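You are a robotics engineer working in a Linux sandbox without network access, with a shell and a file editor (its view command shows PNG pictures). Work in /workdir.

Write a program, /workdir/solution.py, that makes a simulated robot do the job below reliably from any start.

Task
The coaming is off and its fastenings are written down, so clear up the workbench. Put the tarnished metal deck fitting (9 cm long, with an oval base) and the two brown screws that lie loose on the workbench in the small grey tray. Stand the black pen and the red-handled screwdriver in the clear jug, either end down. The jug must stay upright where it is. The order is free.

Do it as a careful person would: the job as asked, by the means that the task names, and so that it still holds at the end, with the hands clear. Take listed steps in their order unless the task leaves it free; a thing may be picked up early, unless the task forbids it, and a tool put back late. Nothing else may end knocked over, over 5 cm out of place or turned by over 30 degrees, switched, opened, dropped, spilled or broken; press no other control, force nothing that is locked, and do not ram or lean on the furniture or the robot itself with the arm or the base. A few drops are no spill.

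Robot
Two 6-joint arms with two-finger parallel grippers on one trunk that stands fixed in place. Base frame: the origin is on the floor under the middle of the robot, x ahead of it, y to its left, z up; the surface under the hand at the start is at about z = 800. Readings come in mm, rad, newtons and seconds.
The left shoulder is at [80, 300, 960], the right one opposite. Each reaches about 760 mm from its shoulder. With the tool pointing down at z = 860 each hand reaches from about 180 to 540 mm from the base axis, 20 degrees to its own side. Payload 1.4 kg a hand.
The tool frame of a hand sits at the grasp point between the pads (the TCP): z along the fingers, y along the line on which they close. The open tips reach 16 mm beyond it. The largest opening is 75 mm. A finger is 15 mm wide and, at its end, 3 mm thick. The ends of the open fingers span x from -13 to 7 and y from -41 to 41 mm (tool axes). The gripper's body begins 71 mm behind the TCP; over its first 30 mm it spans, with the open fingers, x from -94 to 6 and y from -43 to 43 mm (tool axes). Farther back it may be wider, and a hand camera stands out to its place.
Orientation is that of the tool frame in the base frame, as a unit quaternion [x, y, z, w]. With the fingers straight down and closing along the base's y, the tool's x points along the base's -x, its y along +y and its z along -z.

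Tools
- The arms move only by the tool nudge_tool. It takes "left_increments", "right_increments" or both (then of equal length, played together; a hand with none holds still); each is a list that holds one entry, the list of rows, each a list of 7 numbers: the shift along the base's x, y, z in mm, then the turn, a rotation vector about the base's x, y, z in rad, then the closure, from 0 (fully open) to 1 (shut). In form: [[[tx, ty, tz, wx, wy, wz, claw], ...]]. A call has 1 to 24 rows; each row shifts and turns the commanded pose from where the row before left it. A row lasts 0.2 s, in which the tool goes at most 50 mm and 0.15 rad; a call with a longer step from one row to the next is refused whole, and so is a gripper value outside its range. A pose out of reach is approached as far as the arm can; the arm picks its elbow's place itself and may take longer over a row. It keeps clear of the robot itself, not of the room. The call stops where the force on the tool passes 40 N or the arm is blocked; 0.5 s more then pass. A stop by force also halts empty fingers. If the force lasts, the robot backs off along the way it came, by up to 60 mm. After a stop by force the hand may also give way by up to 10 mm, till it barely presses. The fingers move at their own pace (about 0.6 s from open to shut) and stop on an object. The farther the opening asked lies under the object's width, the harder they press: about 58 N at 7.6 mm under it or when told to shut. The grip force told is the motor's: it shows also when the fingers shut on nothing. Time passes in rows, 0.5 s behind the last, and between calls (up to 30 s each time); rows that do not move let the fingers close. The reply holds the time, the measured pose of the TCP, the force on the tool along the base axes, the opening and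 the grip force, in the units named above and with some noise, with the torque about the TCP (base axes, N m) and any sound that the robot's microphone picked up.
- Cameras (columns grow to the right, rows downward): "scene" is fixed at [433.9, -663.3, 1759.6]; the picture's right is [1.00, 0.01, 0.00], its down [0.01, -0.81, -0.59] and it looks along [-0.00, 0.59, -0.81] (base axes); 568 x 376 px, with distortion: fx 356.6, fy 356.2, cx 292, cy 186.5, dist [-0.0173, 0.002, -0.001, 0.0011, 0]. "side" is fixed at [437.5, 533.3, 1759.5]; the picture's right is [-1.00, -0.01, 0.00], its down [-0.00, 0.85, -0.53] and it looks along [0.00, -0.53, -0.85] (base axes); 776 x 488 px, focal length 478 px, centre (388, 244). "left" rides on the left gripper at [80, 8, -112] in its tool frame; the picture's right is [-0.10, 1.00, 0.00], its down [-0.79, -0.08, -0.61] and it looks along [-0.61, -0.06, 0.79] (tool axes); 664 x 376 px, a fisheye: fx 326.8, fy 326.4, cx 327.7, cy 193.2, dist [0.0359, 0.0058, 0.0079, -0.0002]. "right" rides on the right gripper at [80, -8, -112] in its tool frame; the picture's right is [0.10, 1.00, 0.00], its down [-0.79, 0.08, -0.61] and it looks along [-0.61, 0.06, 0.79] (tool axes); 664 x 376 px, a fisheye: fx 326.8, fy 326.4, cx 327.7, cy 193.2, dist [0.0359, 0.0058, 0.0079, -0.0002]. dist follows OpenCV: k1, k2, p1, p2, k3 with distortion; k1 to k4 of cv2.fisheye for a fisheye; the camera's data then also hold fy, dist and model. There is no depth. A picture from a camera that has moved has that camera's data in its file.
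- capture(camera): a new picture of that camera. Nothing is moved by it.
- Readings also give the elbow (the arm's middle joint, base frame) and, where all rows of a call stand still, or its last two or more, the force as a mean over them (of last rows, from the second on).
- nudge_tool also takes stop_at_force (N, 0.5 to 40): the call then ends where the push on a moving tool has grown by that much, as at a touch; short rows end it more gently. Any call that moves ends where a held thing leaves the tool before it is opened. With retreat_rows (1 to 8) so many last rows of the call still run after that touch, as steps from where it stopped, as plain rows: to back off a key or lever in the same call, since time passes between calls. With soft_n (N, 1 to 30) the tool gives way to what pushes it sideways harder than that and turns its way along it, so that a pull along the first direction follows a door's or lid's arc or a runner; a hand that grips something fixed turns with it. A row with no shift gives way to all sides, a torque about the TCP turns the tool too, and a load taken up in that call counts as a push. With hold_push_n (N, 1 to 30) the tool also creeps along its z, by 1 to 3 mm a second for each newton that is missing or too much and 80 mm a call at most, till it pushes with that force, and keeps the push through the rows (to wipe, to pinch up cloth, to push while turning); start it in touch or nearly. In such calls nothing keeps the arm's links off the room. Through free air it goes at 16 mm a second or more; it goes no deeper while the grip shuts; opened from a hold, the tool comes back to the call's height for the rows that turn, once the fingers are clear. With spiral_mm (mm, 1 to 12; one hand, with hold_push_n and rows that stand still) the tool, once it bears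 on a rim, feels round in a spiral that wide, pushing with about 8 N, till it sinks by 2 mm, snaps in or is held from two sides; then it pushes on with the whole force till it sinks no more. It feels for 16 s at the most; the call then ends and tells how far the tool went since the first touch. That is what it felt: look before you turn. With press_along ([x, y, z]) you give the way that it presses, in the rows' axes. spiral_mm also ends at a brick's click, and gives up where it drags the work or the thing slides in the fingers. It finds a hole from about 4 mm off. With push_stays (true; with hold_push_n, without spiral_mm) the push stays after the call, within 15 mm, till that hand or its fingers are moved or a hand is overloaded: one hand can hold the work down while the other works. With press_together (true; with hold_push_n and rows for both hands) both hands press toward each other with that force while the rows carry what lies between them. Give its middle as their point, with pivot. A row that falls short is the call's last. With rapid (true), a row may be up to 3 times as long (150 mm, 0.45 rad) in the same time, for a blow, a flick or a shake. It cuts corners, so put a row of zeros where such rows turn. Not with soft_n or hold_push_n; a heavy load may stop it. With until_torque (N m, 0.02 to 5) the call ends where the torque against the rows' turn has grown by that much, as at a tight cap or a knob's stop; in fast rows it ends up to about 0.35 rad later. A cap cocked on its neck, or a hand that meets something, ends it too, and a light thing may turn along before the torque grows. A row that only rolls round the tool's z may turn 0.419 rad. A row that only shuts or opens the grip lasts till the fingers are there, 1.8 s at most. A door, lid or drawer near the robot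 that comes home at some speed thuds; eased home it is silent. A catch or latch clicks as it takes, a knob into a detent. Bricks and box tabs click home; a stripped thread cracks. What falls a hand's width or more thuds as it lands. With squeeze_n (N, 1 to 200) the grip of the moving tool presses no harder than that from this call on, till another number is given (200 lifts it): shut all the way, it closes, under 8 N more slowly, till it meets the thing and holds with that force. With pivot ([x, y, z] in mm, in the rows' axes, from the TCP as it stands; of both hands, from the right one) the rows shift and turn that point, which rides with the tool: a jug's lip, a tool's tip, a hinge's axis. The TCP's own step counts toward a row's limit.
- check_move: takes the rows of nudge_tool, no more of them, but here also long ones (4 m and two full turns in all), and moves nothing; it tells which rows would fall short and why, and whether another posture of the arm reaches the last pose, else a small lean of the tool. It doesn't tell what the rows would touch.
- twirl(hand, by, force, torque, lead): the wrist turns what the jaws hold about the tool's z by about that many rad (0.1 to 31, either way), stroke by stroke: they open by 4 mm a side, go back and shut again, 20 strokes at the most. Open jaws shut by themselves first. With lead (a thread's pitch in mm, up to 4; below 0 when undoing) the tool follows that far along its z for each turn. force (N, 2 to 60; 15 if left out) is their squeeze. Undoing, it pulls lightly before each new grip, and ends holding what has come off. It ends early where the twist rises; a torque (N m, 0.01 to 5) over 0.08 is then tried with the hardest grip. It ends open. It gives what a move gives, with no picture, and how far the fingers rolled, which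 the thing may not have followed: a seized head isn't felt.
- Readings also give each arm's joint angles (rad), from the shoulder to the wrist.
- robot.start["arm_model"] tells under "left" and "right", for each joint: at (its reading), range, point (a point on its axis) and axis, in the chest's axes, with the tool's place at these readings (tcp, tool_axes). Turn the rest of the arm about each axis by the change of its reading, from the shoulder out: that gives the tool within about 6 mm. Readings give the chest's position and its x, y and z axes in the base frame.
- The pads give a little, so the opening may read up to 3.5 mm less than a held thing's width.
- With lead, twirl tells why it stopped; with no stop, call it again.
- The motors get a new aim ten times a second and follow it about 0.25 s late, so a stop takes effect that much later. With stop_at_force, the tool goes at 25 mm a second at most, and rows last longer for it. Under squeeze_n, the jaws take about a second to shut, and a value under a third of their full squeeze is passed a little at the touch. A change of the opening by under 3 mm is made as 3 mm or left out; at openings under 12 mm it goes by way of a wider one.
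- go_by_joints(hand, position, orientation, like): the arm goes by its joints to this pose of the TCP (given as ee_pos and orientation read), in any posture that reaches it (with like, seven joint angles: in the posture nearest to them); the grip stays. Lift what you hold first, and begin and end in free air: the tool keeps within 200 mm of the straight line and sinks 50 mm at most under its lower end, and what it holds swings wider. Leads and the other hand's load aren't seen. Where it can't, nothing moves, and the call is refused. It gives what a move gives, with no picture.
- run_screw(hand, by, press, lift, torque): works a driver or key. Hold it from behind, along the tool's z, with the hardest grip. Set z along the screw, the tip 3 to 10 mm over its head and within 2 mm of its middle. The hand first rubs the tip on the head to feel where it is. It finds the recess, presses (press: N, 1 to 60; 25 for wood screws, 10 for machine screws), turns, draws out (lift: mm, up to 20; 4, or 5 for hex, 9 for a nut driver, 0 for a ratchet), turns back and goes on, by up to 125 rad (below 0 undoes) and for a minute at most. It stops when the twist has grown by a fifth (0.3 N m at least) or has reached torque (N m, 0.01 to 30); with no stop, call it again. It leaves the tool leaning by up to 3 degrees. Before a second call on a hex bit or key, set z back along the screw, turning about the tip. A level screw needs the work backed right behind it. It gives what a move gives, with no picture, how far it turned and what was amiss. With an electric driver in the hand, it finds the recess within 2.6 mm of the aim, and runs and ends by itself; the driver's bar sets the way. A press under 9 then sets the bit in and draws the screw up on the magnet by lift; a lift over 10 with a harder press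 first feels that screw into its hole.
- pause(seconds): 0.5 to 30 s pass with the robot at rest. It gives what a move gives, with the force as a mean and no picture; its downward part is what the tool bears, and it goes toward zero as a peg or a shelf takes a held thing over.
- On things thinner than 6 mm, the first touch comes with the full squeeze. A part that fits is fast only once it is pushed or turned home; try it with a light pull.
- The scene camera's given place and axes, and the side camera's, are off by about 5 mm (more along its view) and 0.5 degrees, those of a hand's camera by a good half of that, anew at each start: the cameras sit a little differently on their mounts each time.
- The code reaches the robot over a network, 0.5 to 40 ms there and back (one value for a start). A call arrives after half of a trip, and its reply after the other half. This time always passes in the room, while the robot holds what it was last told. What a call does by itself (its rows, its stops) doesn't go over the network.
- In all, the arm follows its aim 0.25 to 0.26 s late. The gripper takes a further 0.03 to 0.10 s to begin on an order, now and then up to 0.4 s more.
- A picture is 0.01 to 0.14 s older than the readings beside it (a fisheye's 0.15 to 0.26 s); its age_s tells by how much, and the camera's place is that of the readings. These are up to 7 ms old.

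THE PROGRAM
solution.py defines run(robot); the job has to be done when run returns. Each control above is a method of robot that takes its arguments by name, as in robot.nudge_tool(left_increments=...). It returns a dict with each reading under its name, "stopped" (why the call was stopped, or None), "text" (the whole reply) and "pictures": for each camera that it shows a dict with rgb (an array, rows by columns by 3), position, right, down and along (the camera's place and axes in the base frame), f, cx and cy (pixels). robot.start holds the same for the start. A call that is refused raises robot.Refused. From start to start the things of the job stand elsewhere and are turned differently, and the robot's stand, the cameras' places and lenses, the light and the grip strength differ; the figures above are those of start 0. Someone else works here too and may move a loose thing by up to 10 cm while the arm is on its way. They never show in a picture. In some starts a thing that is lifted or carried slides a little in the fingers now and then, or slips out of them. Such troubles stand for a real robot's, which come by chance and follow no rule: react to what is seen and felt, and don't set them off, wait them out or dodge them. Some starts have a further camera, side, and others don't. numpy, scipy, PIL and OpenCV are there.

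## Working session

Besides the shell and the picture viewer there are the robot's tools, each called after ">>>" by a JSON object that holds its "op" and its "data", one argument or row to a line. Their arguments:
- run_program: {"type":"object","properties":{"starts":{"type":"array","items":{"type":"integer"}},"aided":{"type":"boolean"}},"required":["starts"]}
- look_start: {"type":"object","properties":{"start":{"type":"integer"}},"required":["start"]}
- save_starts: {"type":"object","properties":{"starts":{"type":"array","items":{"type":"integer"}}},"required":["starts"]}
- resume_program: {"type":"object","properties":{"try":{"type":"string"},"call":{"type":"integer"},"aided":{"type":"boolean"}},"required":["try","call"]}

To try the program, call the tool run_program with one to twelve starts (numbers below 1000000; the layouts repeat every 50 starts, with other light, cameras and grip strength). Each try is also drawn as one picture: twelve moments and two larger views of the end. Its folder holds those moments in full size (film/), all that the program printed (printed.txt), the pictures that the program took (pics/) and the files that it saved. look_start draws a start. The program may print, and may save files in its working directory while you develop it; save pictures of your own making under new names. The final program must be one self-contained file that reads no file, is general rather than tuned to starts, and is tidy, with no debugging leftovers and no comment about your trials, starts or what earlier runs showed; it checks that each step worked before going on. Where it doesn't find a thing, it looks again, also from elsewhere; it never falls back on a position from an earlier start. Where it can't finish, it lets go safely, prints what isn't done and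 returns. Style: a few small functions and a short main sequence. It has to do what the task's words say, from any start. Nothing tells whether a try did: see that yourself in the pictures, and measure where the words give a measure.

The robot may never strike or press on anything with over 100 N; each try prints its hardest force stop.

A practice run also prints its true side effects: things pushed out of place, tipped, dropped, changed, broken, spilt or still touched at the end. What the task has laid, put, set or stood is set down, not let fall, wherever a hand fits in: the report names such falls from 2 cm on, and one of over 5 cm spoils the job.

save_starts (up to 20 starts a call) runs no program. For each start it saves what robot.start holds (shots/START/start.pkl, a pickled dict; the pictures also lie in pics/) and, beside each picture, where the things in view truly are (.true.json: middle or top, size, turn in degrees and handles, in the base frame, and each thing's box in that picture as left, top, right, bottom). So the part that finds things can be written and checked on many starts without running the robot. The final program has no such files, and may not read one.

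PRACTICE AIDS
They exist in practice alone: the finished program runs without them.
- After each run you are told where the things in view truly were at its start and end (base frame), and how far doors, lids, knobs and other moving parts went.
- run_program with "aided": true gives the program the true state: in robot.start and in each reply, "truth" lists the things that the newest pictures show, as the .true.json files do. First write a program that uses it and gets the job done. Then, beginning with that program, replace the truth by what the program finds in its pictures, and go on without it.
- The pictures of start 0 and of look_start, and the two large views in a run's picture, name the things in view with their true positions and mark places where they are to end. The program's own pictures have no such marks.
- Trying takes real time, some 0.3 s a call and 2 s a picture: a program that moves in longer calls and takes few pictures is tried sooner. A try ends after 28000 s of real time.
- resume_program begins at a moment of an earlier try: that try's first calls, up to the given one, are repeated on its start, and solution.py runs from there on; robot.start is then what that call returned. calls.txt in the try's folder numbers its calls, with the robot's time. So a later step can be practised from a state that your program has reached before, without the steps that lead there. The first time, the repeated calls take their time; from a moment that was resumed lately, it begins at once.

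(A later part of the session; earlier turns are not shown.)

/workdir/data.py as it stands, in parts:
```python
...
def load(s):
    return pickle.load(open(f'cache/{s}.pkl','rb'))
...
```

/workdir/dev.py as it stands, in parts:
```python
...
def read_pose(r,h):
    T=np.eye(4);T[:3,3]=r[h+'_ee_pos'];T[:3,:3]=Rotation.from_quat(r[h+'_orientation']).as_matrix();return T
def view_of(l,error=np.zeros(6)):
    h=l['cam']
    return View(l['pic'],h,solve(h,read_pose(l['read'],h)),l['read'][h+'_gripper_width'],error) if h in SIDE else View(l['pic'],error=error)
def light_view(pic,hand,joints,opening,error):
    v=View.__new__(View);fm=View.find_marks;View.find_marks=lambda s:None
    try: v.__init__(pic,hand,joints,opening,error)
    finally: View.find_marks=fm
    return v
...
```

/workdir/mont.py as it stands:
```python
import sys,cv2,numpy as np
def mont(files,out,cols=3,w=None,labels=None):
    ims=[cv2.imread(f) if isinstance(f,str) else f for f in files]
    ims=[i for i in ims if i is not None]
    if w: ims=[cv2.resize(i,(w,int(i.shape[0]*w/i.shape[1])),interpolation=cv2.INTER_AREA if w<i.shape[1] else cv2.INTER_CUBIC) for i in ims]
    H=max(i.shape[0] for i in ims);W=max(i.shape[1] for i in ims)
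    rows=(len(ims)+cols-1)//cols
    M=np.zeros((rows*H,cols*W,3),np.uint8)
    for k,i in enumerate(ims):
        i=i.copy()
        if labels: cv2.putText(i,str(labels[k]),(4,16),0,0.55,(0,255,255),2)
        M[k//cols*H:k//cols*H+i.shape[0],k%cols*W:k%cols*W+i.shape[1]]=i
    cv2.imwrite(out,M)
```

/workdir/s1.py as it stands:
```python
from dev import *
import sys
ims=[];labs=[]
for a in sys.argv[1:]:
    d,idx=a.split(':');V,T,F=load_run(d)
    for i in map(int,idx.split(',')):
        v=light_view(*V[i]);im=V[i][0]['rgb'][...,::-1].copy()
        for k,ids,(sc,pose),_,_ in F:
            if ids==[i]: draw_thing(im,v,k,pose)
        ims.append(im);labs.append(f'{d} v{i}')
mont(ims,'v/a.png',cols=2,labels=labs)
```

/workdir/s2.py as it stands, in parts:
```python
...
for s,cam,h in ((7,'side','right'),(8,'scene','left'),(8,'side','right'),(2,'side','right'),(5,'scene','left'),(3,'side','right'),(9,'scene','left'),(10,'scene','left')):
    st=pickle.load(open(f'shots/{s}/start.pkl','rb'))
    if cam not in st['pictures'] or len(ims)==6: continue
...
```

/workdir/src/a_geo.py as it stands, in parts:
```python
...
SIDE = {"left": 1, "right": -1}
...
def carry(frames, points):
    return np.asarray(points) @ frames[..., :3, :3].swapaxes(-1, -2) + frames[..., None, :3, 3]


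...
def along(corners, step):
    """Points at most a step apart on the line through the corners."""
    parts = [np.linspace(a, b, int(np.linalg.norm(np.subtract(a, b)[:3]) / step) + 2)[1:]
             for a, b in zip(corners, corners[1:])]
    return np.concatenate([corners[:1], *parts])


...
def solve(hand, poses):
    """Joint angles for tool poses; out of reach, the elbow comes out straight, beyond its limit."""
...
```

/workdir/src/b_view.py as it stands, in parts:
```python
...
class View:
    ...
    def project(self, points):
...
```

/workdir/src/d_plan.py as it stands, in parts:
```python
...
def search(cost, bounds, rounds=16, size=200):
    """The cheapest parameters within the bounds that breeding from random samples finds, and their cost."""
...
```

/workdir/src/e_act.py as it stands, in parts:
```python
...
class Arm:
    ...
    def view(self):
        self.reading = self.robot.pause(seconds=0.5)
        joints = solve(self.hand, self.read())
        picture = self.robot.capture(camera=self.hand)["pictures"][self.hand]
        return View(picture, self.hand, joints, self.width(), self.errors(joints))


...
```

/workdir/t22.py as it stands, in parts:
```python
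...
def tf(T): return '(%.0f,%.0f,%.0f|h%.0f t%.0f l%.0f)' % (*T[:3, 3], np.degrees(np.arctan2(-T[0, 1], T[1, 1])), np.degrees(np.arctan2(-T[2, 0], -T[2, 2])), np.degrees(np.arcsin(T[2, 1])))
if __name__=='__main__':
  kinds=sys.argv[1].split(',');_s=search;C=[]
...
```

>>> {"op": "run_program", "data": {
  "starts": [8,10,11,12,13,14],
  "aided": true
}}

```text
start 8: the program ran to its end; ended at 425 s after 241 calls; force stops 0; side effects: none; picture: runs/013_start8/film.png
truly, at the start (base frame, mm): red screwdriver middle [438.0, -203.0, 813.0], turned -84.0 degrees; measuring jug middle [539.0, -31.0, 872.0], turned 89.0 degrees; black pen middle [602.0, -178.0, 806.0], turned -157.0 degrees; old bronze screw middle [454.0, 95.0, 805.0], turned -150.0 degrees; screw tray middle [446.0, 327.0, 816.0], turned -127.0 degrees; old bronze screw middle [340.0, 257.0, 805.0], turned -122.0 degrees; fairlead middle [672.0, 146.0, 820.0], turned -78.0 degrees; spare pack release button middle [523.0, -390.0, 825.0], slid to -0.0 (shut 0.0, open 4.0); battery pack middle [580.0, -390.0, 822.0], turned 180.0 degrees; wooden wedge middle [620.0, 340.0, 809.0], turned -180.0 degrees; wooden wedge middle [620.0, 386.0, 809.0], turned -180.0 degrees; wooden wedge middle [620.0, 432.0, 809.0], turned -180.0 degrees; battery charger middle [610.0, -535.0, 824.0], turned 90.0 degrees; aft toe rail middle [738.0, 293.0, 819.0], turned 90.0 degrees; forward toe rail middle [738.0, -352.0, 819.0], turned 90.0 degrees; sanding block middle [805.0, 310.0, 815.0], turned 92.0 degrees
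truly, at the end (base frame, mm): red screwdriver middle [540.0, -52.0, 854.0], turned -158.0 degrees; measuring jug middle [540.0, -31.0, 872.0], turned 89.0 degrees; black pen middle [561.0, -26.0, 867.0], turned 46.0 degrees; old bronze screw middle [467.0, 362.0, 807.0], turned 140.0 degrees; screw tray middle [446.0, 324.0, 816.0], turned -126.0 degrees; old bronze screw middle [462.0, 354.0, 808.0], turned 147.0 degrees; fairlead middle [441.0, 317.0, 827.0], turned 56.0 degrees; spare pack release button middle [523.0, -390.0, 825.0], slid to -0.0 (shut 0.0, open 4.0); battery pack middle [580.0, -390.0, 822.0], turned 180.0 degrees; wooden wedge middle [620.0, 432.0, 809.0], turned -180.0 degrees; wooden wedge middle [620.0, 386.0, 809.0], turned -180.0 degrees; battery charger middle [610.0, -535.0, 824.0], turned 90.0 degrees; wooden wedge middle [620.0, 340.0, 809.0], turned -180.0 degrees; battery charger plug middle [595.0, -698.0, 875.0], turned -180.0 degrees; battery charger cord middle [608.0, -657.0, 811.0]
truly, parts that move: spare pack release button slides from 0 (shut) to 4 (open) mm: -0 at the start, -0 to -0 on the way, -0 at the end

start 10: the program ran to its end; ended at 376 s after 217 calls; force stops 0; side effects: none; picture: runs/013_start10/film.png
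truly, at the start (base frame, mm): red screwdriver middle [388.0, -166.0, 813.0], turned 125.0 degrees; measuring jug middle [596.0, -90.0, 872.0], turned -86.0 degrees; black pen middle [478.0, -331.0, 806.0], turned -112.0 degrees; old bronze screw middle [401.0, 83.0, 805.0], turned -24.0 degrees; screw tray middle [529.0, 194.0, 816.0], turned 103.0 degrees; old bronze screw middle [348.0, 225.0, 805.0], turned 3.0 degrees; fairlead middle [666.0, 235.0, 820.0], turned -72.0 degrees; spare pack release button middle [523.0, -340.0, 825.0], slid to -0.0 (shut 0.0, open 4.0); battery pack middle [580.0, -340.0, 822.0], turned 180.0 degrees; wooden wedge middle [620.0, 390.0, 809.0], turned -180.0 degrees; wooden wedge middle [620.0, 436.0, 809.0], turned -180.0 degrees; battery charger middle [610.0, -485.0, 824.0], turned 90.0 degrees; wooden wedge middle [620.0, 482.0, 809.0], turned -180.0 degrees; forward toe rail middle [738.0, -302.0, 819.0], turned 90.0 degrees; aft toe rail middle [738.0, 343.0, 819.0], turned 90.0 degrees; battery charger cord middle [608.0, -607.0, 811.0]
truly, at the end (base frame, mm): red screwdriver middle [625.0, -63.0, 869.0], turned -149.0 degrees; measuring jug middle [601.0, -88.0, 872.0], turned -90.0 degrees; black pen middle [638.0, -78.0, 868.0], turned 35.0 degrees; old bronze screw middle [523.0, 223.0, 809.0], turned -76.0 degrees; screw tray middle [525.0, 191.0, 816.0], turned 103.0 degrees; old bronze screw middle [546.0, 235.0, 807.0], turned -56.0 degrees; fairlead middle [528.0, 175.0, 824.0], turned -34.0 degrees; spare pack release button middle [523.0, -340.0, 825.0], slid to -0.0 (shut 0.0, open 4.0); battery pack middle [580.0, -340.0, 822.0], turned 180.0 degrees; battery charger middle [610.0, -485.0, 824.0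], turned 90.0 degrees; wooden wedge middle [620.0, 436.0, 809.0], turned -180.0 degrees; wooden wedge middle [620.0, 482.0, 809.0], turned -180.0 degrees; wooden wedge middle [620.0, 390.0, 809.0], turned -180.0 degrees; battery charger plug middle [595.0, -648.0, 875.0], turned -180.0 degrees; battery charger cord middle [608.0, -607.0, 811.0]
truly, parts that move: spare pack release button slides from 0 (shut) to 4 (open) mm: -0 at the start, -0 to -0 on the way, -0 at the end

start 11: the program ran to its end; ended at 1385 s after 779 calls; force stops 1, the hardest at 40 N; side effects: none; picture: runs/013_start11/film.png
truly, at the start (base frame, mm): red screwdriver middle [399.0, -242.0, 813.0], turned 159.0 degrees; measuring jug middle [613.0, 40.0, 872.0], turned 80.0 degrees; black pen middle [499.0, -229.0, 806.0], turned 94.0 degrees; old bronze screw middle [419.0, 39.0, 805.0], turned -9.0 degrees; screw tray middle [457.0, 275.0, 816.0], turned -79.0 degrees; old bronze screw middle [397.0, 132.0, 805.0], turned -169.0 degrees; fairlead middle [660.0, 211.0, 820.0], turned -55.0 degrees; spare pack release button middle [523.0, -340.0, 825.0], slid to -0.0 (shut 0.0, open 4.0); battery pack middle [580.0, -340.0, 822.0], turned 180.0 degrees; wooden wedge middle [620.0, 390.0, 809.0], turned -180.0 degrees; wooden wedge middle [620.0, 436.0, 809.0], turned -180.0 degrees; battery charger middle [610.0, -485.0, 824.0], turned 90.0 degrees; wooden wedge middle [620.0, 482.0, 809.0], turned -180.0 degrees; forward toe rail middle [738.0, -302.0, 819.0], turned 90.0 degrees; aft toe rail middle [738.0, 343.0, 819.0], turned 90.0 degrees; battery charger cord middle [608.0, -607.0, 811.0]
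truly, at the end (base frame, mm): red screwdriver middle [565.0, -27.0, 813.0], turned -51.0 degrees; measuring jug middle [615.0, 40.0, 872.0], turned 82.0 degrees; black pen middle [613.0, 22.0, 851.0], turned -26.0 degrees; old bronze screw middle [456.0, 314.0, 808.0], turned -82.0 degrees; screw tray middle [453.0, 274.0, 816.0], turned -79.0 degrees; old bronze screw middle [442.0, 307.0, 808.0], turned 103.0 degrees; fairlead middle [697.0, 157.0, 820.0], turned -70.0 degrees; spare pack release button middle [523.0, -340.0, 825.0], slid to -0.0 (shut 0.0, open 4.0); battery pack middle [580.0, -340.0, 822.0], turned 180.0 degrees; battery charger middle [610.0, -485.0, 824.0], turned 90.0 degrees; wooden wedge middle [620.0, 436.0, 809.0], turned -180.0 degrees; wooden wedge middle [620.0, 482.0, 809.0], turned -180.0 degrees; wooden wedge middle [620.0, 390.0, 809.0], turned -180.0 degrees; battery charger plug middle [595.0, -648.0, 875.0], turned -180.0 degrees; battery charger cord middle [608.0, -607.0, 811.0]
truly, parts that move: spare pack release button slides from 0 (shut) to 4 (open) mm: -0 at the start, -0 to -0 on the way, -0 at the end
the fitting isn't in the fingers
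the fitting isn't in the fingers
the fitting isn't in the fingers
the fitting isn't in the fingers
the fitting isn't in the fingers
the screwdriver isn't in the fingers
stopped in row 1 (left hand): the force on the tool passed its limit at 40 N (the readings are from after the stop); the commanded pose is now the measured one
the screwdriver has slipped out
the screwdriver isn't where it was
not done: the fitting isn't known to be in the tray
not done: the screwdriver isn't known to be in the jug

start 12: the program ran to its end; ended at 408 s after 237 calls; force stops 0; side effects: none; picture: runs/013_start12/film.png
truly, at the start (base frame, mm): red screwdriver middle [374.0, -186.0, 813.0], turned 165.0 degrees; measuring jug middle [574.0, -101.0, 872.0], turned 93.0 degrees; black pen middle [576.0, -273.0, 806.0], turned -45.0 degrees; old bronze screw middle [421.0, -74.0, 805.0], turned 4.0 degrees; screw tray middle [436.0, 142.0, 816.0], turned -166.0 degrees; old bronze screw middle [389.0, 242.0, 805.0], turned 176.0 degrees; fairlead middle [578.0, 128.0, 820.0], turned -100.0 degrees; spare pack release button middle [473.0, -440.0, 825.0], slid to -0.0 (shut 0.0, open 4.0); wooden wedge middle [570.0, 290.0, 809.0], turned -180.0 degrees; wooden wedge middle [570.0, 336.0, 809.0], turned -180.0 degrees; wooden wedge middle [570.0, 382.0, 809.0], turned -180.0 degrees; battery pack middle [530.0, -440.0, 822.0], turned 180.0 degrees; aft toe rail middle [688.0, 243.0, 819.0], turned 90.0 degrees; forward toe rail middle [688.0, -402.0, 819.0], turned 90.0 degrees; battery charger middle [560.0, -585.0, 824.0], turned 90.0 degrees; sanding block middle [755.0, 260.0, 815.0], turned 92.0 degrees
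truly, at the end (base frame, mm): red screwdriver middle [590.0, -97.0, 868.0], turned -121.0 degrees; measuring jug middle [574.0, -101.0, 872.0], turned 93.0 degrees; black pen middle [611.0, -96.0, 869.0], turned 16.0 degrees; old bronze screw middle [465.0, 151.0, 808.0], turned -65.0 degrees; screw tray middle [430.0, 140.0, 816.0], turned -166.0 degrees; old bronze screw middle [450.0, 161.0, 807.0], turned 111.0 degrees; fairlead middle [420.0, 142.0, 824.0], turned -18.0 degrees; spare pack release button middle [473.0, -440.0, 825.0], slid to -0.0 (shut 0.0, open 4.0); battery pack middle [530.0, -440.0, 822.0], turned 180.0 degrees; wooden wedge middle [570.0, 382.0, 809.0], turned -180.0 degrees; wooden wedge middle [570.0, 336.0, 809.0], turned -180.0 degrees; wooden wedge middle [570.0, 290.0, 809.0], turned -180.0 degrees; battery charger middle [560.0, -585.0, 824.0], turned 90.0 degrees; battery charger plug middle [545.0, -748.0, 875.0], turned -180.0 degrees; battery charger cord middle [558.0, -707.0, 811.0]; forward toe rail middle [688.0, -402.0, 819.0], turned 90.0 degrees
truly, parts that move: spare pack release button slides from 0 (shut) to 4 (open) mm: -0 at the start, -0 to -0 on the way, -0 at the end

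start 13: the program ran to its end; ended at 467 s after 259 calls; force stops 0; side effects: none; picture: runs/013_start13/film.png
truly, at the start (base frame, mm): red screwdriver middle [311.0, -286.0, 813.0], turned -124.0 degrees; measuring jug middle [495.0, -50.0, 872.0], turned 0.0 degrees; black pen middle [568.0, -203.0, 806.0], turned 102.0 degrees; old bronze screw middle [297.0, 192.0, 805.0], turned -123.0 degrees; screw tray middle [389.0, 208.0, 816.0], turned -76.0 degrees; old bronze screw middle [269.0, 48.0, 805.0], turned 129.0 degrees; fairlead middle [541.0, 111.0, 820.0], turned -123.0 degrees; spare pack release button middle [423.0, -390.0, 825.0], slid to -0.0 (shut 0.0, open 4.0); battery pack middle [480.0, -390.0, 822.0], turned 180.0 degrees; wooden wedge middle [520.0, 340.0, 809.0], turned -180.0 degrees; wooden wedge middle [520.0, 386.0, 809.0], turned -180.0 degrees; wooden wedge middle [520.0, 432.0, 809.0], turned -180.0 degrees; forward toe rail middle [638.0, -352.0, 819.0], turned 90.0 degrees; aft toe rail middle [638.0, 293.0, 819.0], turned 90.0 degrees; battery charger middle [510.0, -535.0, 824.0], turned 90.0 degrees; sanding block middle [705.0, 310.0, 815.0], turned 92.0 degrees
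truly, at the end (base frame, mm): red screwdriver middle [478.0, -46.0, 854.0], turned -164.0 degrees; measuring jug middle [495.0, -49.0, 872.0], turned 0.0 degrees; black pen middle [509.0, -54.0, 867.0], turned -15.0 degrees; old bronze screw middle [380.0, 240.0, 808.0], turned 104.0 degrees; screw tray middle [393.0, 210.0, 816.0], turned -77.0 degrees; old bronze screw middle [399.0, 235.0, 807.0], turned 96.0 degrees; fairlead middle [400.0, 200.0, 827.0], turned 106.0 degrees; spare pack release button middle [423.0, -390.0, 825.0], slid to -0.0 (shut 0.0, open 4.0); battery pack middle [480.0, -390.0, 822.0], turned 180.0 degrees; wooden wedge middle [520.0, 432.0, 809.0], turned -180.0 degrees; wooden wedge middle [520.0, 386.0, 809.0], turned -180.0 degrees; battery charger middle [510.0, -535.0, 824.0], turned 90.0 degrees; wooden wedge middle [520.0, 340.0, 809.0], turned -180.0 degrees; battery charger plug middle [495.0, -698.0, 875.0], turned -180.0 degrees; battery charger cord middle [508.0, -657.0, 811.0]; forward toe rail middle [638.0, -352.0, 819.0], turned 90.0 degrees
truly, parts that move: spare pack release button slides from 0 (shut) to 4 (open) mm: -0 at the start, -0 to -0 on the way, -0 at the end; sheet winch turns from 0 (shut) to 360 (open) degrees: 0 at the start, 0 to 0 on the way, 0 at the end
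the screw isn't in the fingers

start 14: the program ran to its end; ended at 418 s after 234 calls; force stops 0; side effects: none; picture: runs/013_start14/film.png
truly, at the start (base frame, mm): red screwdriver middle [410.0, -143.0, 813.0], turned -111.0 degrees; measuring jug middle [554.0, -97.0, 872.0], turned 9.0 degrees; black pen middle [501.0, -288.0, 806.0], turned 146.0 degrees; old bronze screw middle [376.0, -26.0, 805.0], turned 18.0 degrees; screw tray middle [437.0, 260.0, 816.0], turned -75.0 degrees; old bronze screw middle [263.0, 160.0, 805.0], turned 15.0 degrees; fairlead middle [477.0, 51.0, 820.0], turned -117.0 degrees; spare pack release button middle [473.0, -390.0, 825.0], slid to -0.0 (shut 0.0, open 4.0); battery pack middle [530.0, -390.0, 822.0], turned 180.0 degrees; wooden wedge middle [570.0, 340.0, 809.0], turned -180.0 degrees; wooden wedge middle [570.0, 386.0, 809.0], turned -180.0 degrees; wooden wedge middle [570.0, 432.0, 809.0], turned -180.0 degrees; battery charger middle [560.0, -535.0, 824.0], turned 90.0 degrees; aft toe rail middle [688.0, 293.0, 819.0], turned 90.0 degrees; forward toe rail middle [688.0, -352.0, 819.0], turned 90.0 degrees; sanding block middle [755.0, 310.0, 815.0], turned 92.0 degrees
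truly, at the end (base frame, mm): red screwdriver middle [538.0, -103.0, 854.0], turned 166.0 degrees; measuring jug middle [555.0, -97.0, 872.0], turned 9.0 degrees; black pen middle [574.0, -95.0, 868.0], turned 24.0 degrees; old bronze screw middle [417.0, 299.0, 808.0], turned -76.0 degrees; screw tray middle [436.0, 260.0, 816.0], turned -75.0 degrees; old bronze screw middle [426.0, 296.0, 809.0], turned -74.0 degrees; fairlead middle [435.0, 252.0, 829.0], turned -74.0 degrees; spare pack release button middle [473.0, -390.0, 825.0], slid to -0.0 (shut 0.0, open 4.0); battery pack middle [530.0, -390.0, 822.0], turned 180.0 degrees; wooden wedge middle [570.0, 432.0, 809.0], turned -180.0 degrees; wooden wedge middle [570.0, 386.0, 809.0], turned -180.0 degrees; wooden wedge middle [570.0, 340.0, 809.0], turned -180.0 degrees; battery charger middle [560.0, -535.0, 824.0], turned 90.0 degrees; battery charger plug middle [545.0, -698.0, 875.0], turned -180.0 degrees; battery charger cord middle [558.0, -657.0, 811.0]
truly, parts that move: spare pack release button slides from 0 (shut) to 4 (open) mm: -0 at the start, -0 to -0 on the way, -0 at the end
the screw isn't in the fingers
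```

```bash
cd /workdir; for s in 8 10 12 13 14; do echo == $s; grep -A7 "plan_put InJug" runs/013_start$s/events.txt | grep -v "find\|held\|grip\|rose" | tail -7 | cut -c1-130; done
```

```text
== 8
 366.9    MOVED red screwdriver [ 435. -173.  928.] by 119
 366.9 plan_put InJug (556,-43,928|h14 t52 l-2) 5.8 clear 13
 372.4    MOVED red screwdriver [ 543.  -53. 1029.] by 190
 372.4   hover est-plan -8 true foot over rim 17.0 true-est [ 2.  1. -8.]
 380.3   touch high 7.2 miss [3.2 2.8] [ 1.1 -1.9  0.2] Fz 4.3 w 26.1
 380.3    MOVED red screwdriver [553. -45. 868.] by 162
 380.3   landed screwdriver true-est [ 1.  0. -8.] z 868.0 tilt 74
== 10
 326.0    MOVED red screwdriver [ 614.  -66. 1027.] by 199
 326.0   hover est-plan -4 true foot over rim 14.0 true-est [  2.   3. -16.]
 332.5   touch high 15.0 miss [0.6 0.2] [ 0.8 -1.3  0.2] Fz 2.2 w 25.4
 332.5    MOVED red screwdriver [622. -71. 870.] by 157
 332.5    MOVED measuring jug [601. -88. 872.] by 5
 332.5    MOVED black pen [638. -79. 869.] by 9
 332.5   landed screwdriver true-est [  4.   1. -17.] z 870.0 tilt 82
== 12
 349.8 plan_put InJug (596,-109,931|h21 t56 l-0) 6.2 clear 13
 355.1    MOVED red screwdriver [ 577. -114. 1047.] by 216
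 355.1   hover est-plan -3 true foot over rim 34.0 true-est [-6.  1.  3.]
 364.8   touch high -7.0 miss [4.1 3.1] [ 0.6 -2.1  0.3] Fz 3.4 w 25.3
 364.8    MOVED red screwdriver [ 589. -107.  870.] by 178
 364.8    MOVED black pen [ 607. -101.  869.] by 10
 364.8   landed screwdriver true-est [-6.  1.  6.] z 870.0 tilt 82
== 13
 410.8    MOVED red screwdriver [312. -36. 936.] by 279
 410.8 plan_put InJug (499,-32,921|h30 t51 l4) 7.3 clear 10
 415.9    MOVED red screwdriver [ 473.  -39. 1025.] by 184
 415.9   hover est-plan -3 true foot over rim 14.0 true-est [ -1.  -4. -14.]
 422.4   touch high 13.4 miss [2.5 2.1] [ 1.3 -1.3  0.3] Fz 4.1 w 25.2
 422.4    MOVED red screwdriver [486. -40. 865.] by 161
 422.4   landed screwdriver true-est [  0.  -6. -15.] z 865.0 tilt 66
== 14
 359.8 plan_put InJug (563,-106,928|h-6 t60 l1) 8.6 clear 9
 365.5    MOVED red screwdriver [ 546. -106. 1043.] by 207
 365.5   hover est-plan -1 true foot over rim 29.0 true-est [-2.  1. -1.]
 373.7   touch high -1.3 miss [3.3 1.2] [ 0.6 -1.4  0. ] Fz 3.5 w 26.1
 373.7    MOVED red screwdriver [ 556. -102.  868.] by 161
 373.7    MOVED black pen [575. -96. 868.] by 9
 373.7   landed screwdriver true-est [-4.  2. -1.] z 868.0 tilt 75
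```

```bash
cd /workdir; sed -n '/plan_pick fitting/,$p' runs/013_start11/events.txt | grep -v "resink\|rose\|find .* v[0-9]* .*done\|grip [1-9]" | cut -c1-135 | head -75
```

```text
 155.6 plan_pick fitting left (646,228,818|h-45 t40 l4) open 71 OnBench [14.4, 13.8]
 162.4    MOVED screw tray [453. 274. 816.] by 4
 162.4    MOVED old bronze screw [442. 307. 808.] by 6
 162.4 find fitting v16 1.28 (664,220|126) off(4,9,1) z820 reg 0.3deg 5.4mm
 162.4 plan_pick fitting left (648,238,818|h-42 t40 l4) open 74 OnBench [15.4, 14.0]
 175.3   touch high -10.0 miss [ 0.5 -1. ] [-0.6  0.2  0.4] Fz 4.4 w 75.0
 179.4   grip 0 -> w 0.0 f 38
 181.2 TROUBLE pick the fitting isn't in the fingers
 181.2 plan_pick fitting left (647,239,817|h-42 t41 l4) open 72 OnBench [15.8, 14.0]
 188.6    MOVED fairlead [682. 202. 820.] by 24
 188.6 find fitting v17 0.89 (678,210|132) off(-4,8,-7) z820 reg 0.4deg 2.2mm
 191.5 find fitting v18 1.01 (677,211|132) off(-5,9,-7) z820 reg 0.4deg 1.6mm
 191.5 plan_pick fitting left (658,228,818|h-39 t41 l6) open 73 OnBench [15.6, 14.7]
 204.6   touch high -9.8 miss [-0.7  0.2] [-0.2  0.1 -0. ] Fz 4.2 w 74.9
 208.9   grip 0 -> w 0.0 f 40
 210.6 TROUBLE pick the fitting isn't in the fingers
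 210.6 plan_pick fitting left (659,227,818|h-38 t41 l5) open 72 OnBench [16.4, 14.7]
 217.0    MOVED fairlead [687. 190. 820.] by 13
 217.0 find fitting v19 1.02 (682,203|138) off(-5,13,5) z820 reg 0.3deg 1.2mm
 217.0 plan_pick fitting left (662,218,818|h-38 t41 l8) open 69 OnBench [17.4, 16.0]
 230.0   touch high -9.5 miss [0.2 0.7] [0.1 0.2 0.5] Fz 4.5 w 68.8
 234.4   grip 0 -> w 0.0 f 41
 236.1   LAG [ -5.  -0. -40.] [ 0.  3. -0.]
 236.1 TROUBLE pick the fitting isn't in the fingers
 236.1 plan_pick fitting left (662,219,818|h-39 t41 l7) open 70 OnBench [17.4, 16.3]
 243.5    MOVED fairlead [690. 182. 820.] by 9
 243.5 find fitting v20 0.88 (684,191|120) off(-6,9,-8) z820 reg 0.1deg 0.4mm
 243.5 plan_pick fitting left (667,209,818|h-34 t41 l8) open 74 OnBench [22.9, 19.8]
 256.8   touch high -9.0 miss [ 1.8 -0.8] [-0.2  0.1  0.1] Fz 3.6 w 74.9
 261.1   grip 0 -> w 0.0 f 39
 262.8   LAG [ -6.   1. -44.] [0. 3. 0.]
 262.8 TROUBLE pick the fitting isn't in the fingers
 262.8 plan_pick fitting left (668,210,819|h-41 t42 l9) open 70 OnBench [21.5, 20.7]
 270.0    MOVED fairlead [695. 162. 820.] by 21
 270.0 find fitting v21 1.02 (689,173|106) off(-6,11,-5) z820 reg 0.1deg 1.2mm
 273.4 find fitting v22 1.05 (688,174|106) off(-7,12,-5) z820 reg 0.3deg 1.9mm
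 273.4 plan_pick fitting left (675,193,819|h-36 t43 l10) open 72 InTray [29.4, 29.5]
 273.4   route free 13 (43,13)
 286.9   touch high -8.6 miss [ 1.8 -0.4] [-0.1  0.2  0.3] Fz 4.8 w 71.8
 291.3   grip 0 -> w 0.0 f 40
 293.1 TROUBLE pick the fitting isn't in the fingers
 293.1 plan_pick pen right (499,-208,817|h96 t8 l-1) open 51 OnBench [1614.9, 1047.4, 20.9, 12.5]
 293.1   route free 15 (15,79)
 307.8    MOVED fairlead [697. 157. 820.] by 5
 307.8 find pen v23 1.50 (501,-226|-85) off(2,3,1) z806 reg 0.3deg 3.8mm
 307.8 plan_pick pen right (500,-213,816|h95 t0 l-0) open 52 OnBench [13.8, 12.4]
 319.5   touch high 1.6 miss [ 0.2 -0. ] [ 0.1 -0.2 -0. ] Fz 5.5 w 52.1
 323.6   grip 0 -> w 12.5 f 51
 325.4 plan_put OnBench (386,-32,816|h73 t1 l-0) 12.2 clear 69
 334.9   touch high 1.8 miss [0.7 0.5] [ 0.1 -0.3 -0. ] Fz 5.6 w 12.5
 334.9    MOVED black pen [383. -46. 806.] by 217
 334.9   landed pen true-est [-0. -2. -1.] z 806.0 tilt 1
 338.0 plan_pick pen right (379,-55,816|h74 t2 l-0) open 52 OnBench [13.1, 1075.7, 12.5, 12.3]
 344.6 find pen v24 1.46 (383,-43|-106) off(0,3,2) z806 reg 0.2deg 1.6mm
 344.6 plan_pick pen right (381,-50,817|h77 t5 l0) open 50 OnBench [1075.7, 12.3]
 354.8   touch high 2.1 miss [0.5 0.9] [ 0.1  0.2 -0. ] Fz 4.9 w 50.0
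 358.9   grip 0 -> w 10.1 f 52
 360.7 plan_put OnBench (358,-9,817|h69 t5 l0) 12.2 clear 48
 367.6   touch high 2.4 miss [1.  0.9] [ 0.1 -0.1 -0.1] Fz 4.5 w 10.1
 367.6    MOVED black pen [359.  -7. 806.] by 46
 367.6   landed pen true-est [-2. -5. -2.] z 806.0 tilt 1
 371.1 plan_pick pen left (380,51,817|h68 t-18 l0) open 47 InJug [12.2, 3290.0, 12.3, 12.3]
 382.9 find pen v25 1.53 (360,-7|-111) off(1,-0,-0) z806 reg 0.7deg 1.7mm
 382.9 plan_pick pen left (358,-10,817|h-112 t6 l2) open 51 OnBench [12.7, 12.3]
 400.5   touch high 1.0 miss [-0.4 -1.5] [ 0.3 -0.2 -0.3] Fz 6.0 w 51.7
 404.7   grip 0 -> w 10.1 f 52
 406.4 plan_put OnBench (459,447,817|h-46 t6 l2) 12.2 clear 32
 417.7   touch high -3.1 miss [ 1.3 -0.5] [ 0.  -0.1  0.1] Fz 5.2 w 10.1
 417.7    MOVED black pen [446. 460. 806.] by 475
 417.7   landed pen true-est [-13.  10.   4.] z 806.0 tilt 3
 420.8 plan_pick pen left (450,457,817|h-47 t5 l2) open 50 OnBench [17.0, 12.3]
 426.7 find pen v26 1.71 (448,460|-45) off(2,0,0) z806 reg 0.4deg 2.2mm
 426.7 plan_pick pen left (407,501,817|h134 t-16 l0) open 52 InJug [11.8, 12.3]
 445.3   touch high -8.3 miss [0.5 0.9] [ 0.  -0.1  0.5] Fz 4.9 w 52.1
 449.5   grip 0 -> w 12.3 f 52
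```

```bash
cd /workdir; awk '$1>160 && $1<182' runs/013_start11/events.txt | cut -c1-135; awk '$1>160 && $1<182' runs/013_start11/moves.txt; head -8 runs/013_start11/events.txt | cut -c1-100;  awk '$1>45 && $1<156' runs/013_start11/events.txt | grep "find\|touch\|held\|landed"| cut -c1-135; python3 s1.py 013_start11:16,17,19,22; ls runs/013_start11/film
```

```text
 162.4    MOVED screw tray [453. 274. 816.] by 4
 162.4    MOVED old bronze screw [442. 307. 808.] by 6
 162.4 find fitting v16 1.28 (664,220|126) off(4,9,1) z820 reg 0.3deg 5.4mm
 162.4 plan_pick fitting left (648,238,818|h-42 t40 l4) open 74 OnBench [15.4, 14.0]
 175.3   touch high -10.0 miss [ 0.5 -1. ] [-0.6  0.2  0.4] Fz 4.4 w 75.0
 176.6   grip 47 -> w 47.1 f 0
 178.1   resink z 806.1
 179.4   grip 0 -> w 0.0 f 38
 181.2   rose w 0.0 z 865
 181.2 TROUBLE pick the fitting isn't in the fingers
 181.2 plan_pick fitting left (647,239,817|h-42 t41 l4) open 72 OnBench [15.8, 14.0]
161.4 nudge_tool [('left_increments', 6)] ('l', [611.0, 252.0, 903.0], [7.0, 0.0, 2.0], 75.0)
162.4 pause []
168.7 nudge_tool [('left_increments', 5)] ('l', [644.0, 238.0, 894.0], [-0.0, 1.0, 2.0], 75.0)
169.6 nudge_tool [('left_increments', 2)] ('l', [646.0, 238.0, 872.0], [-0.0, 0.0, 1.0], 75.0)
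170.7 nudge_tool [('left_increments', 3)] ('l', [643.0, 238.0, 834.0], [-12.0, 0.0, -0.0], 75.0)
172.2 nudge_tool [('left_increments', 5)] ('l', [644.0, 238.0, 823.0], [-0.0, 0.0, 2.0], 75.0)
173.8 nudge_tool [('left_increments', 5)] ('l', [645.0, 238.0, 809.0], [1.0, 0.0, 3.0], 75.0)
175.3 nudge_tool [('left_increments', 5)] ('l', [645.0, 238.0, 808.0], [-6.0, 1.0, 4.0], 75.0)
176.6 nudge_tool [('left_increments', 3)] ('l', [643.0, 234.0, 807.0], [-5.0, 1.0, 4.0], 47.1)
178.1 nudge_tool [('left_increments', 5)] ('l', [643.0, 234.0, 807.0], [-6.0, -0.0, 4.0], 47.1)
179.4 nudge_tool [('left_increments', 3)] ('l', [647.0, 235.0, 806.0], [-5.0, 0.0, 3.0], 0.0)
181.2 nudge_tool [('left_increments', 6)] ('l', [649.0, 236.0, 865.0], [10.0, 1.0, 0.0], 0.0)
   2.0   rose w 75.0 z 994
   3.9   rose w 75.0 z 986
  43.5 find tray v0 0.64 (459,280|100) off(2,5,-1) z816 
  43.5 find screwdriver v0 0.94 (402,-236|160) off(3,6,1) z813 
  43.5 find jug v0 0.69 (610,29|-11) off(-0,5,0) z872 
  43.5 find pen v0 1.41 (500,-222|-85) off(1,7,1) z806 
  43.5 find fitting v0 0.88 (659,214|126) off(-1,3,1) z820 
  43.5 find screw v0 0.66 (395,136|11) off(-2,4,0) z805 
  77.4 find screw v12 0.81 (395,137|11) off(-2,5,0) z805 reg 0.6deg 5.1mm
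  88.6   touch high -3.7 miss [0.2 0.1] [ 0.3 -0.2 -0. ] Fz 4.9 w 49.0
 100.9   held v13 screw w 3.8 true centre in planned frame [ 8. -5. 12.]
 100.9 find tray v13 1.05 (462,282|100) off(5,7,-1) z816 reg 1.4deg 3.3mm
 110.7   touch high -2.4 miss [ 0.6 -0.4] [-0.1 -0.1  0.4] Fz 5.9 w 3.8
 110.7   landed screw true-est [-5. -6.  5.] z 809.0 tilt 36
 120.8 find screw v14 0.74 (424,45|172) off(5,6,1) z805 reg 0.3deg 1.1mm
 131.2   touch high -2.2 miss [ 0.8 -1. ] [-0.1 -0.1  0.3] Fz 5.1 w 43.9
 143.4   held v15 screw w 3.6 true centre in planned frame [ 1.  2. 13.]
 143.4 find tray v15 1.03 (459,281|100) off(5,6,-1) z816 reg 0.5deg 1.2mm
 152.5   touch high -6.3 miss [0.3 0.4] [-0.2 -0.1  0.4] Fz 5.1 w 3.6
 152.5   landed screw true-est [-6.  0.  9.] z 809.0 tilt 12
00_0s.png
01_93s.png
02_142s.png
03_272s.png
04_413s.png
05_571s.png
06_637s.png
07_803s.png
08_959s.png
09_1161s.png
10_1295s.png
11_1385s.png
```

View /workdir/v/a.png

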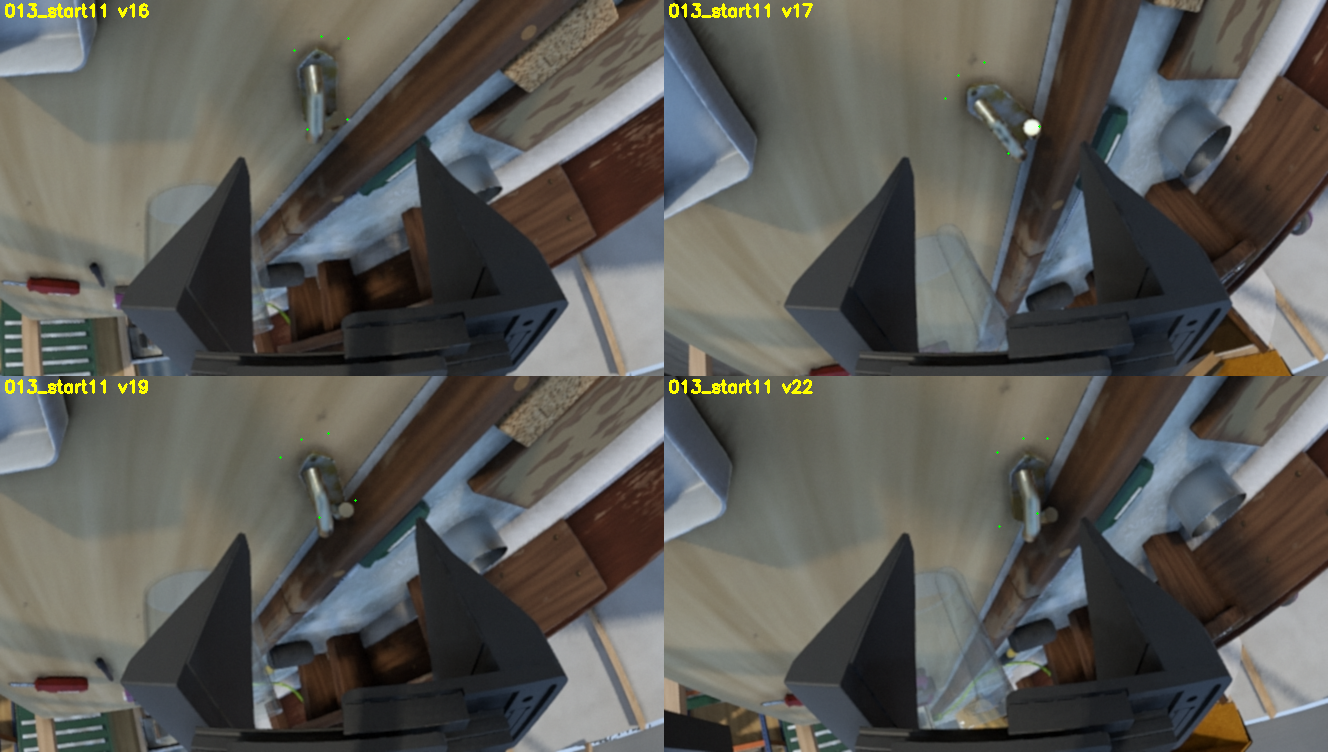

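```bash
cd /workdir; cat > t33.py <<'EOF'
# camera mount error from the fingers' outline
from dev import *
def start_view(s,h):
    d=pickle.load(open(f'shots/{s}/start.pkl','rb'))
    return light_view(d['pictures'][h],h,solve(h,read_pose(d,h)),d[h+'_gripper_width'],np.zeros(6)),read_pose(d,h),d[h+'_gripper_width']
def edges(gap,e):
    line=along([(6,gap+14+e,-24),(6,gap+7+e,-5),(6+e,gap+3+e,16+e),(6+e,gap-e,16+e),(-6,gap-e,16),(-13,gap-e,8),(-30,gap-e,-15)],2)
    return np.r_[line,line*[1,-1,1]]
def fit(v,P,w,edges=edges):
    grey=np.log(v.smooth.mean(-1,dtype=np.float32)+20)
    def cost(*sh):
        sh=np.transpose(sh)[:,None]
        a,b=[cv2.remap(grey,v.project(carry(P,edges(w/2,e)+sh)),None,cv2.INTER_LINEAR).mean(1) for e in (-0.8,0.8)]
        return a-b
    return search(cost,[(-15,15)]*3)
if __name__=='__main__':
    ims=[];labs=[];R=[]
    for s in range(40):
        for h in SIDE:
            v,P,w=start_view(s,h);sh,c=fit(v,P,w);R.append((*sh,c))
            if s in (0,7,11,12) :
                im=cv2.resize(v.picture['rgb'][...,::-1],None,fx=3,fy=3,interpolation=cv2.INTER_CUBIC)
                for q,col in ((0*sh,(0,0,255)),(sh,(0,255,0))):
                    for p in v.project(carry(P,edges(w/2,0)+q)): cv2.circle(im,tuple(int(x) for x in (p+.5)*3),1,col,-1)
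                c0=(v.project(carry(P,[(0,0,16)]))[0]*3).astype(int);ims.append(im[c0[1]-70:c0[1]+180,c0[0]-370:c0[0]+370]);labs.append(f'{s} {h} {sh.round(1)}')
    R=np.array(R);print('mean',R.mean(0),'sd',R.std(0));print(R[:30].reshape(-1,8).round(1));pickle.dump(R,open('cache2/mount.pk','wb'))
    mont(ims,'v/a.png',cols=2,labels=labs)
EOF
python3 t33.py
```

```text
mean [-0.2   0.   -3.09 -0.46] sd [2.66 1.78 3.18 0.07]
[[-1.7 -0.5 -1.9 -0.4  1.3 -1.9 -1.  -0.6]
 [ 1.3  0.2 -0.8 -0.5 -1.1  1.5 -1.5 -0.5]
 [ 1.8  0.1 -5.3 -0.5  1.1 -0.7 -5.8 -0.5]
 [-1.8  0.2 -1.8 -0.5 -0.2 -2.1 -5.5 -0.5]
 [-3.2  2.1 -5.8 -0.5 -0.9 -0.7  0.3 -0.5]
 [ 1.5 -0.4 -6.1 -0.5 -2.9 -3.2 -1.6 -0.4]
 [-1.6 -0.4  2.6 -0.4 -3.5  0.9 -1.2 -0.5]
 [ 0.8 -1.1 -2.8 -0.6  1.   1.3 -3.3 -0.3]
 [-1.1  1.5 -4.9 -0.4 -1.   1.2 -2.2 -0.4]
 [ 0.8  0.3 -0.1 -0.5 -3.   1.9  2.1 -0.4]
 [-3.1  2.6 -1.9 -0.5  2.5  1.  -3.8 -0.4]
 [ 4.6  1.8 -8.8 -0.4 -4.4  1.1  1.6 -0.5]
 [-1.7 -2.1 -5.7 -0.6  2.7  1.8 -1.7 -0.4]
 [-3.5 -0.7 -2.1 -0.5  0.1  4.9 -3.2 -0.3]
 [-2.6 -1.1 -1.8 -0.5  2.6 -3.2 -6.7 -0.4]]
```

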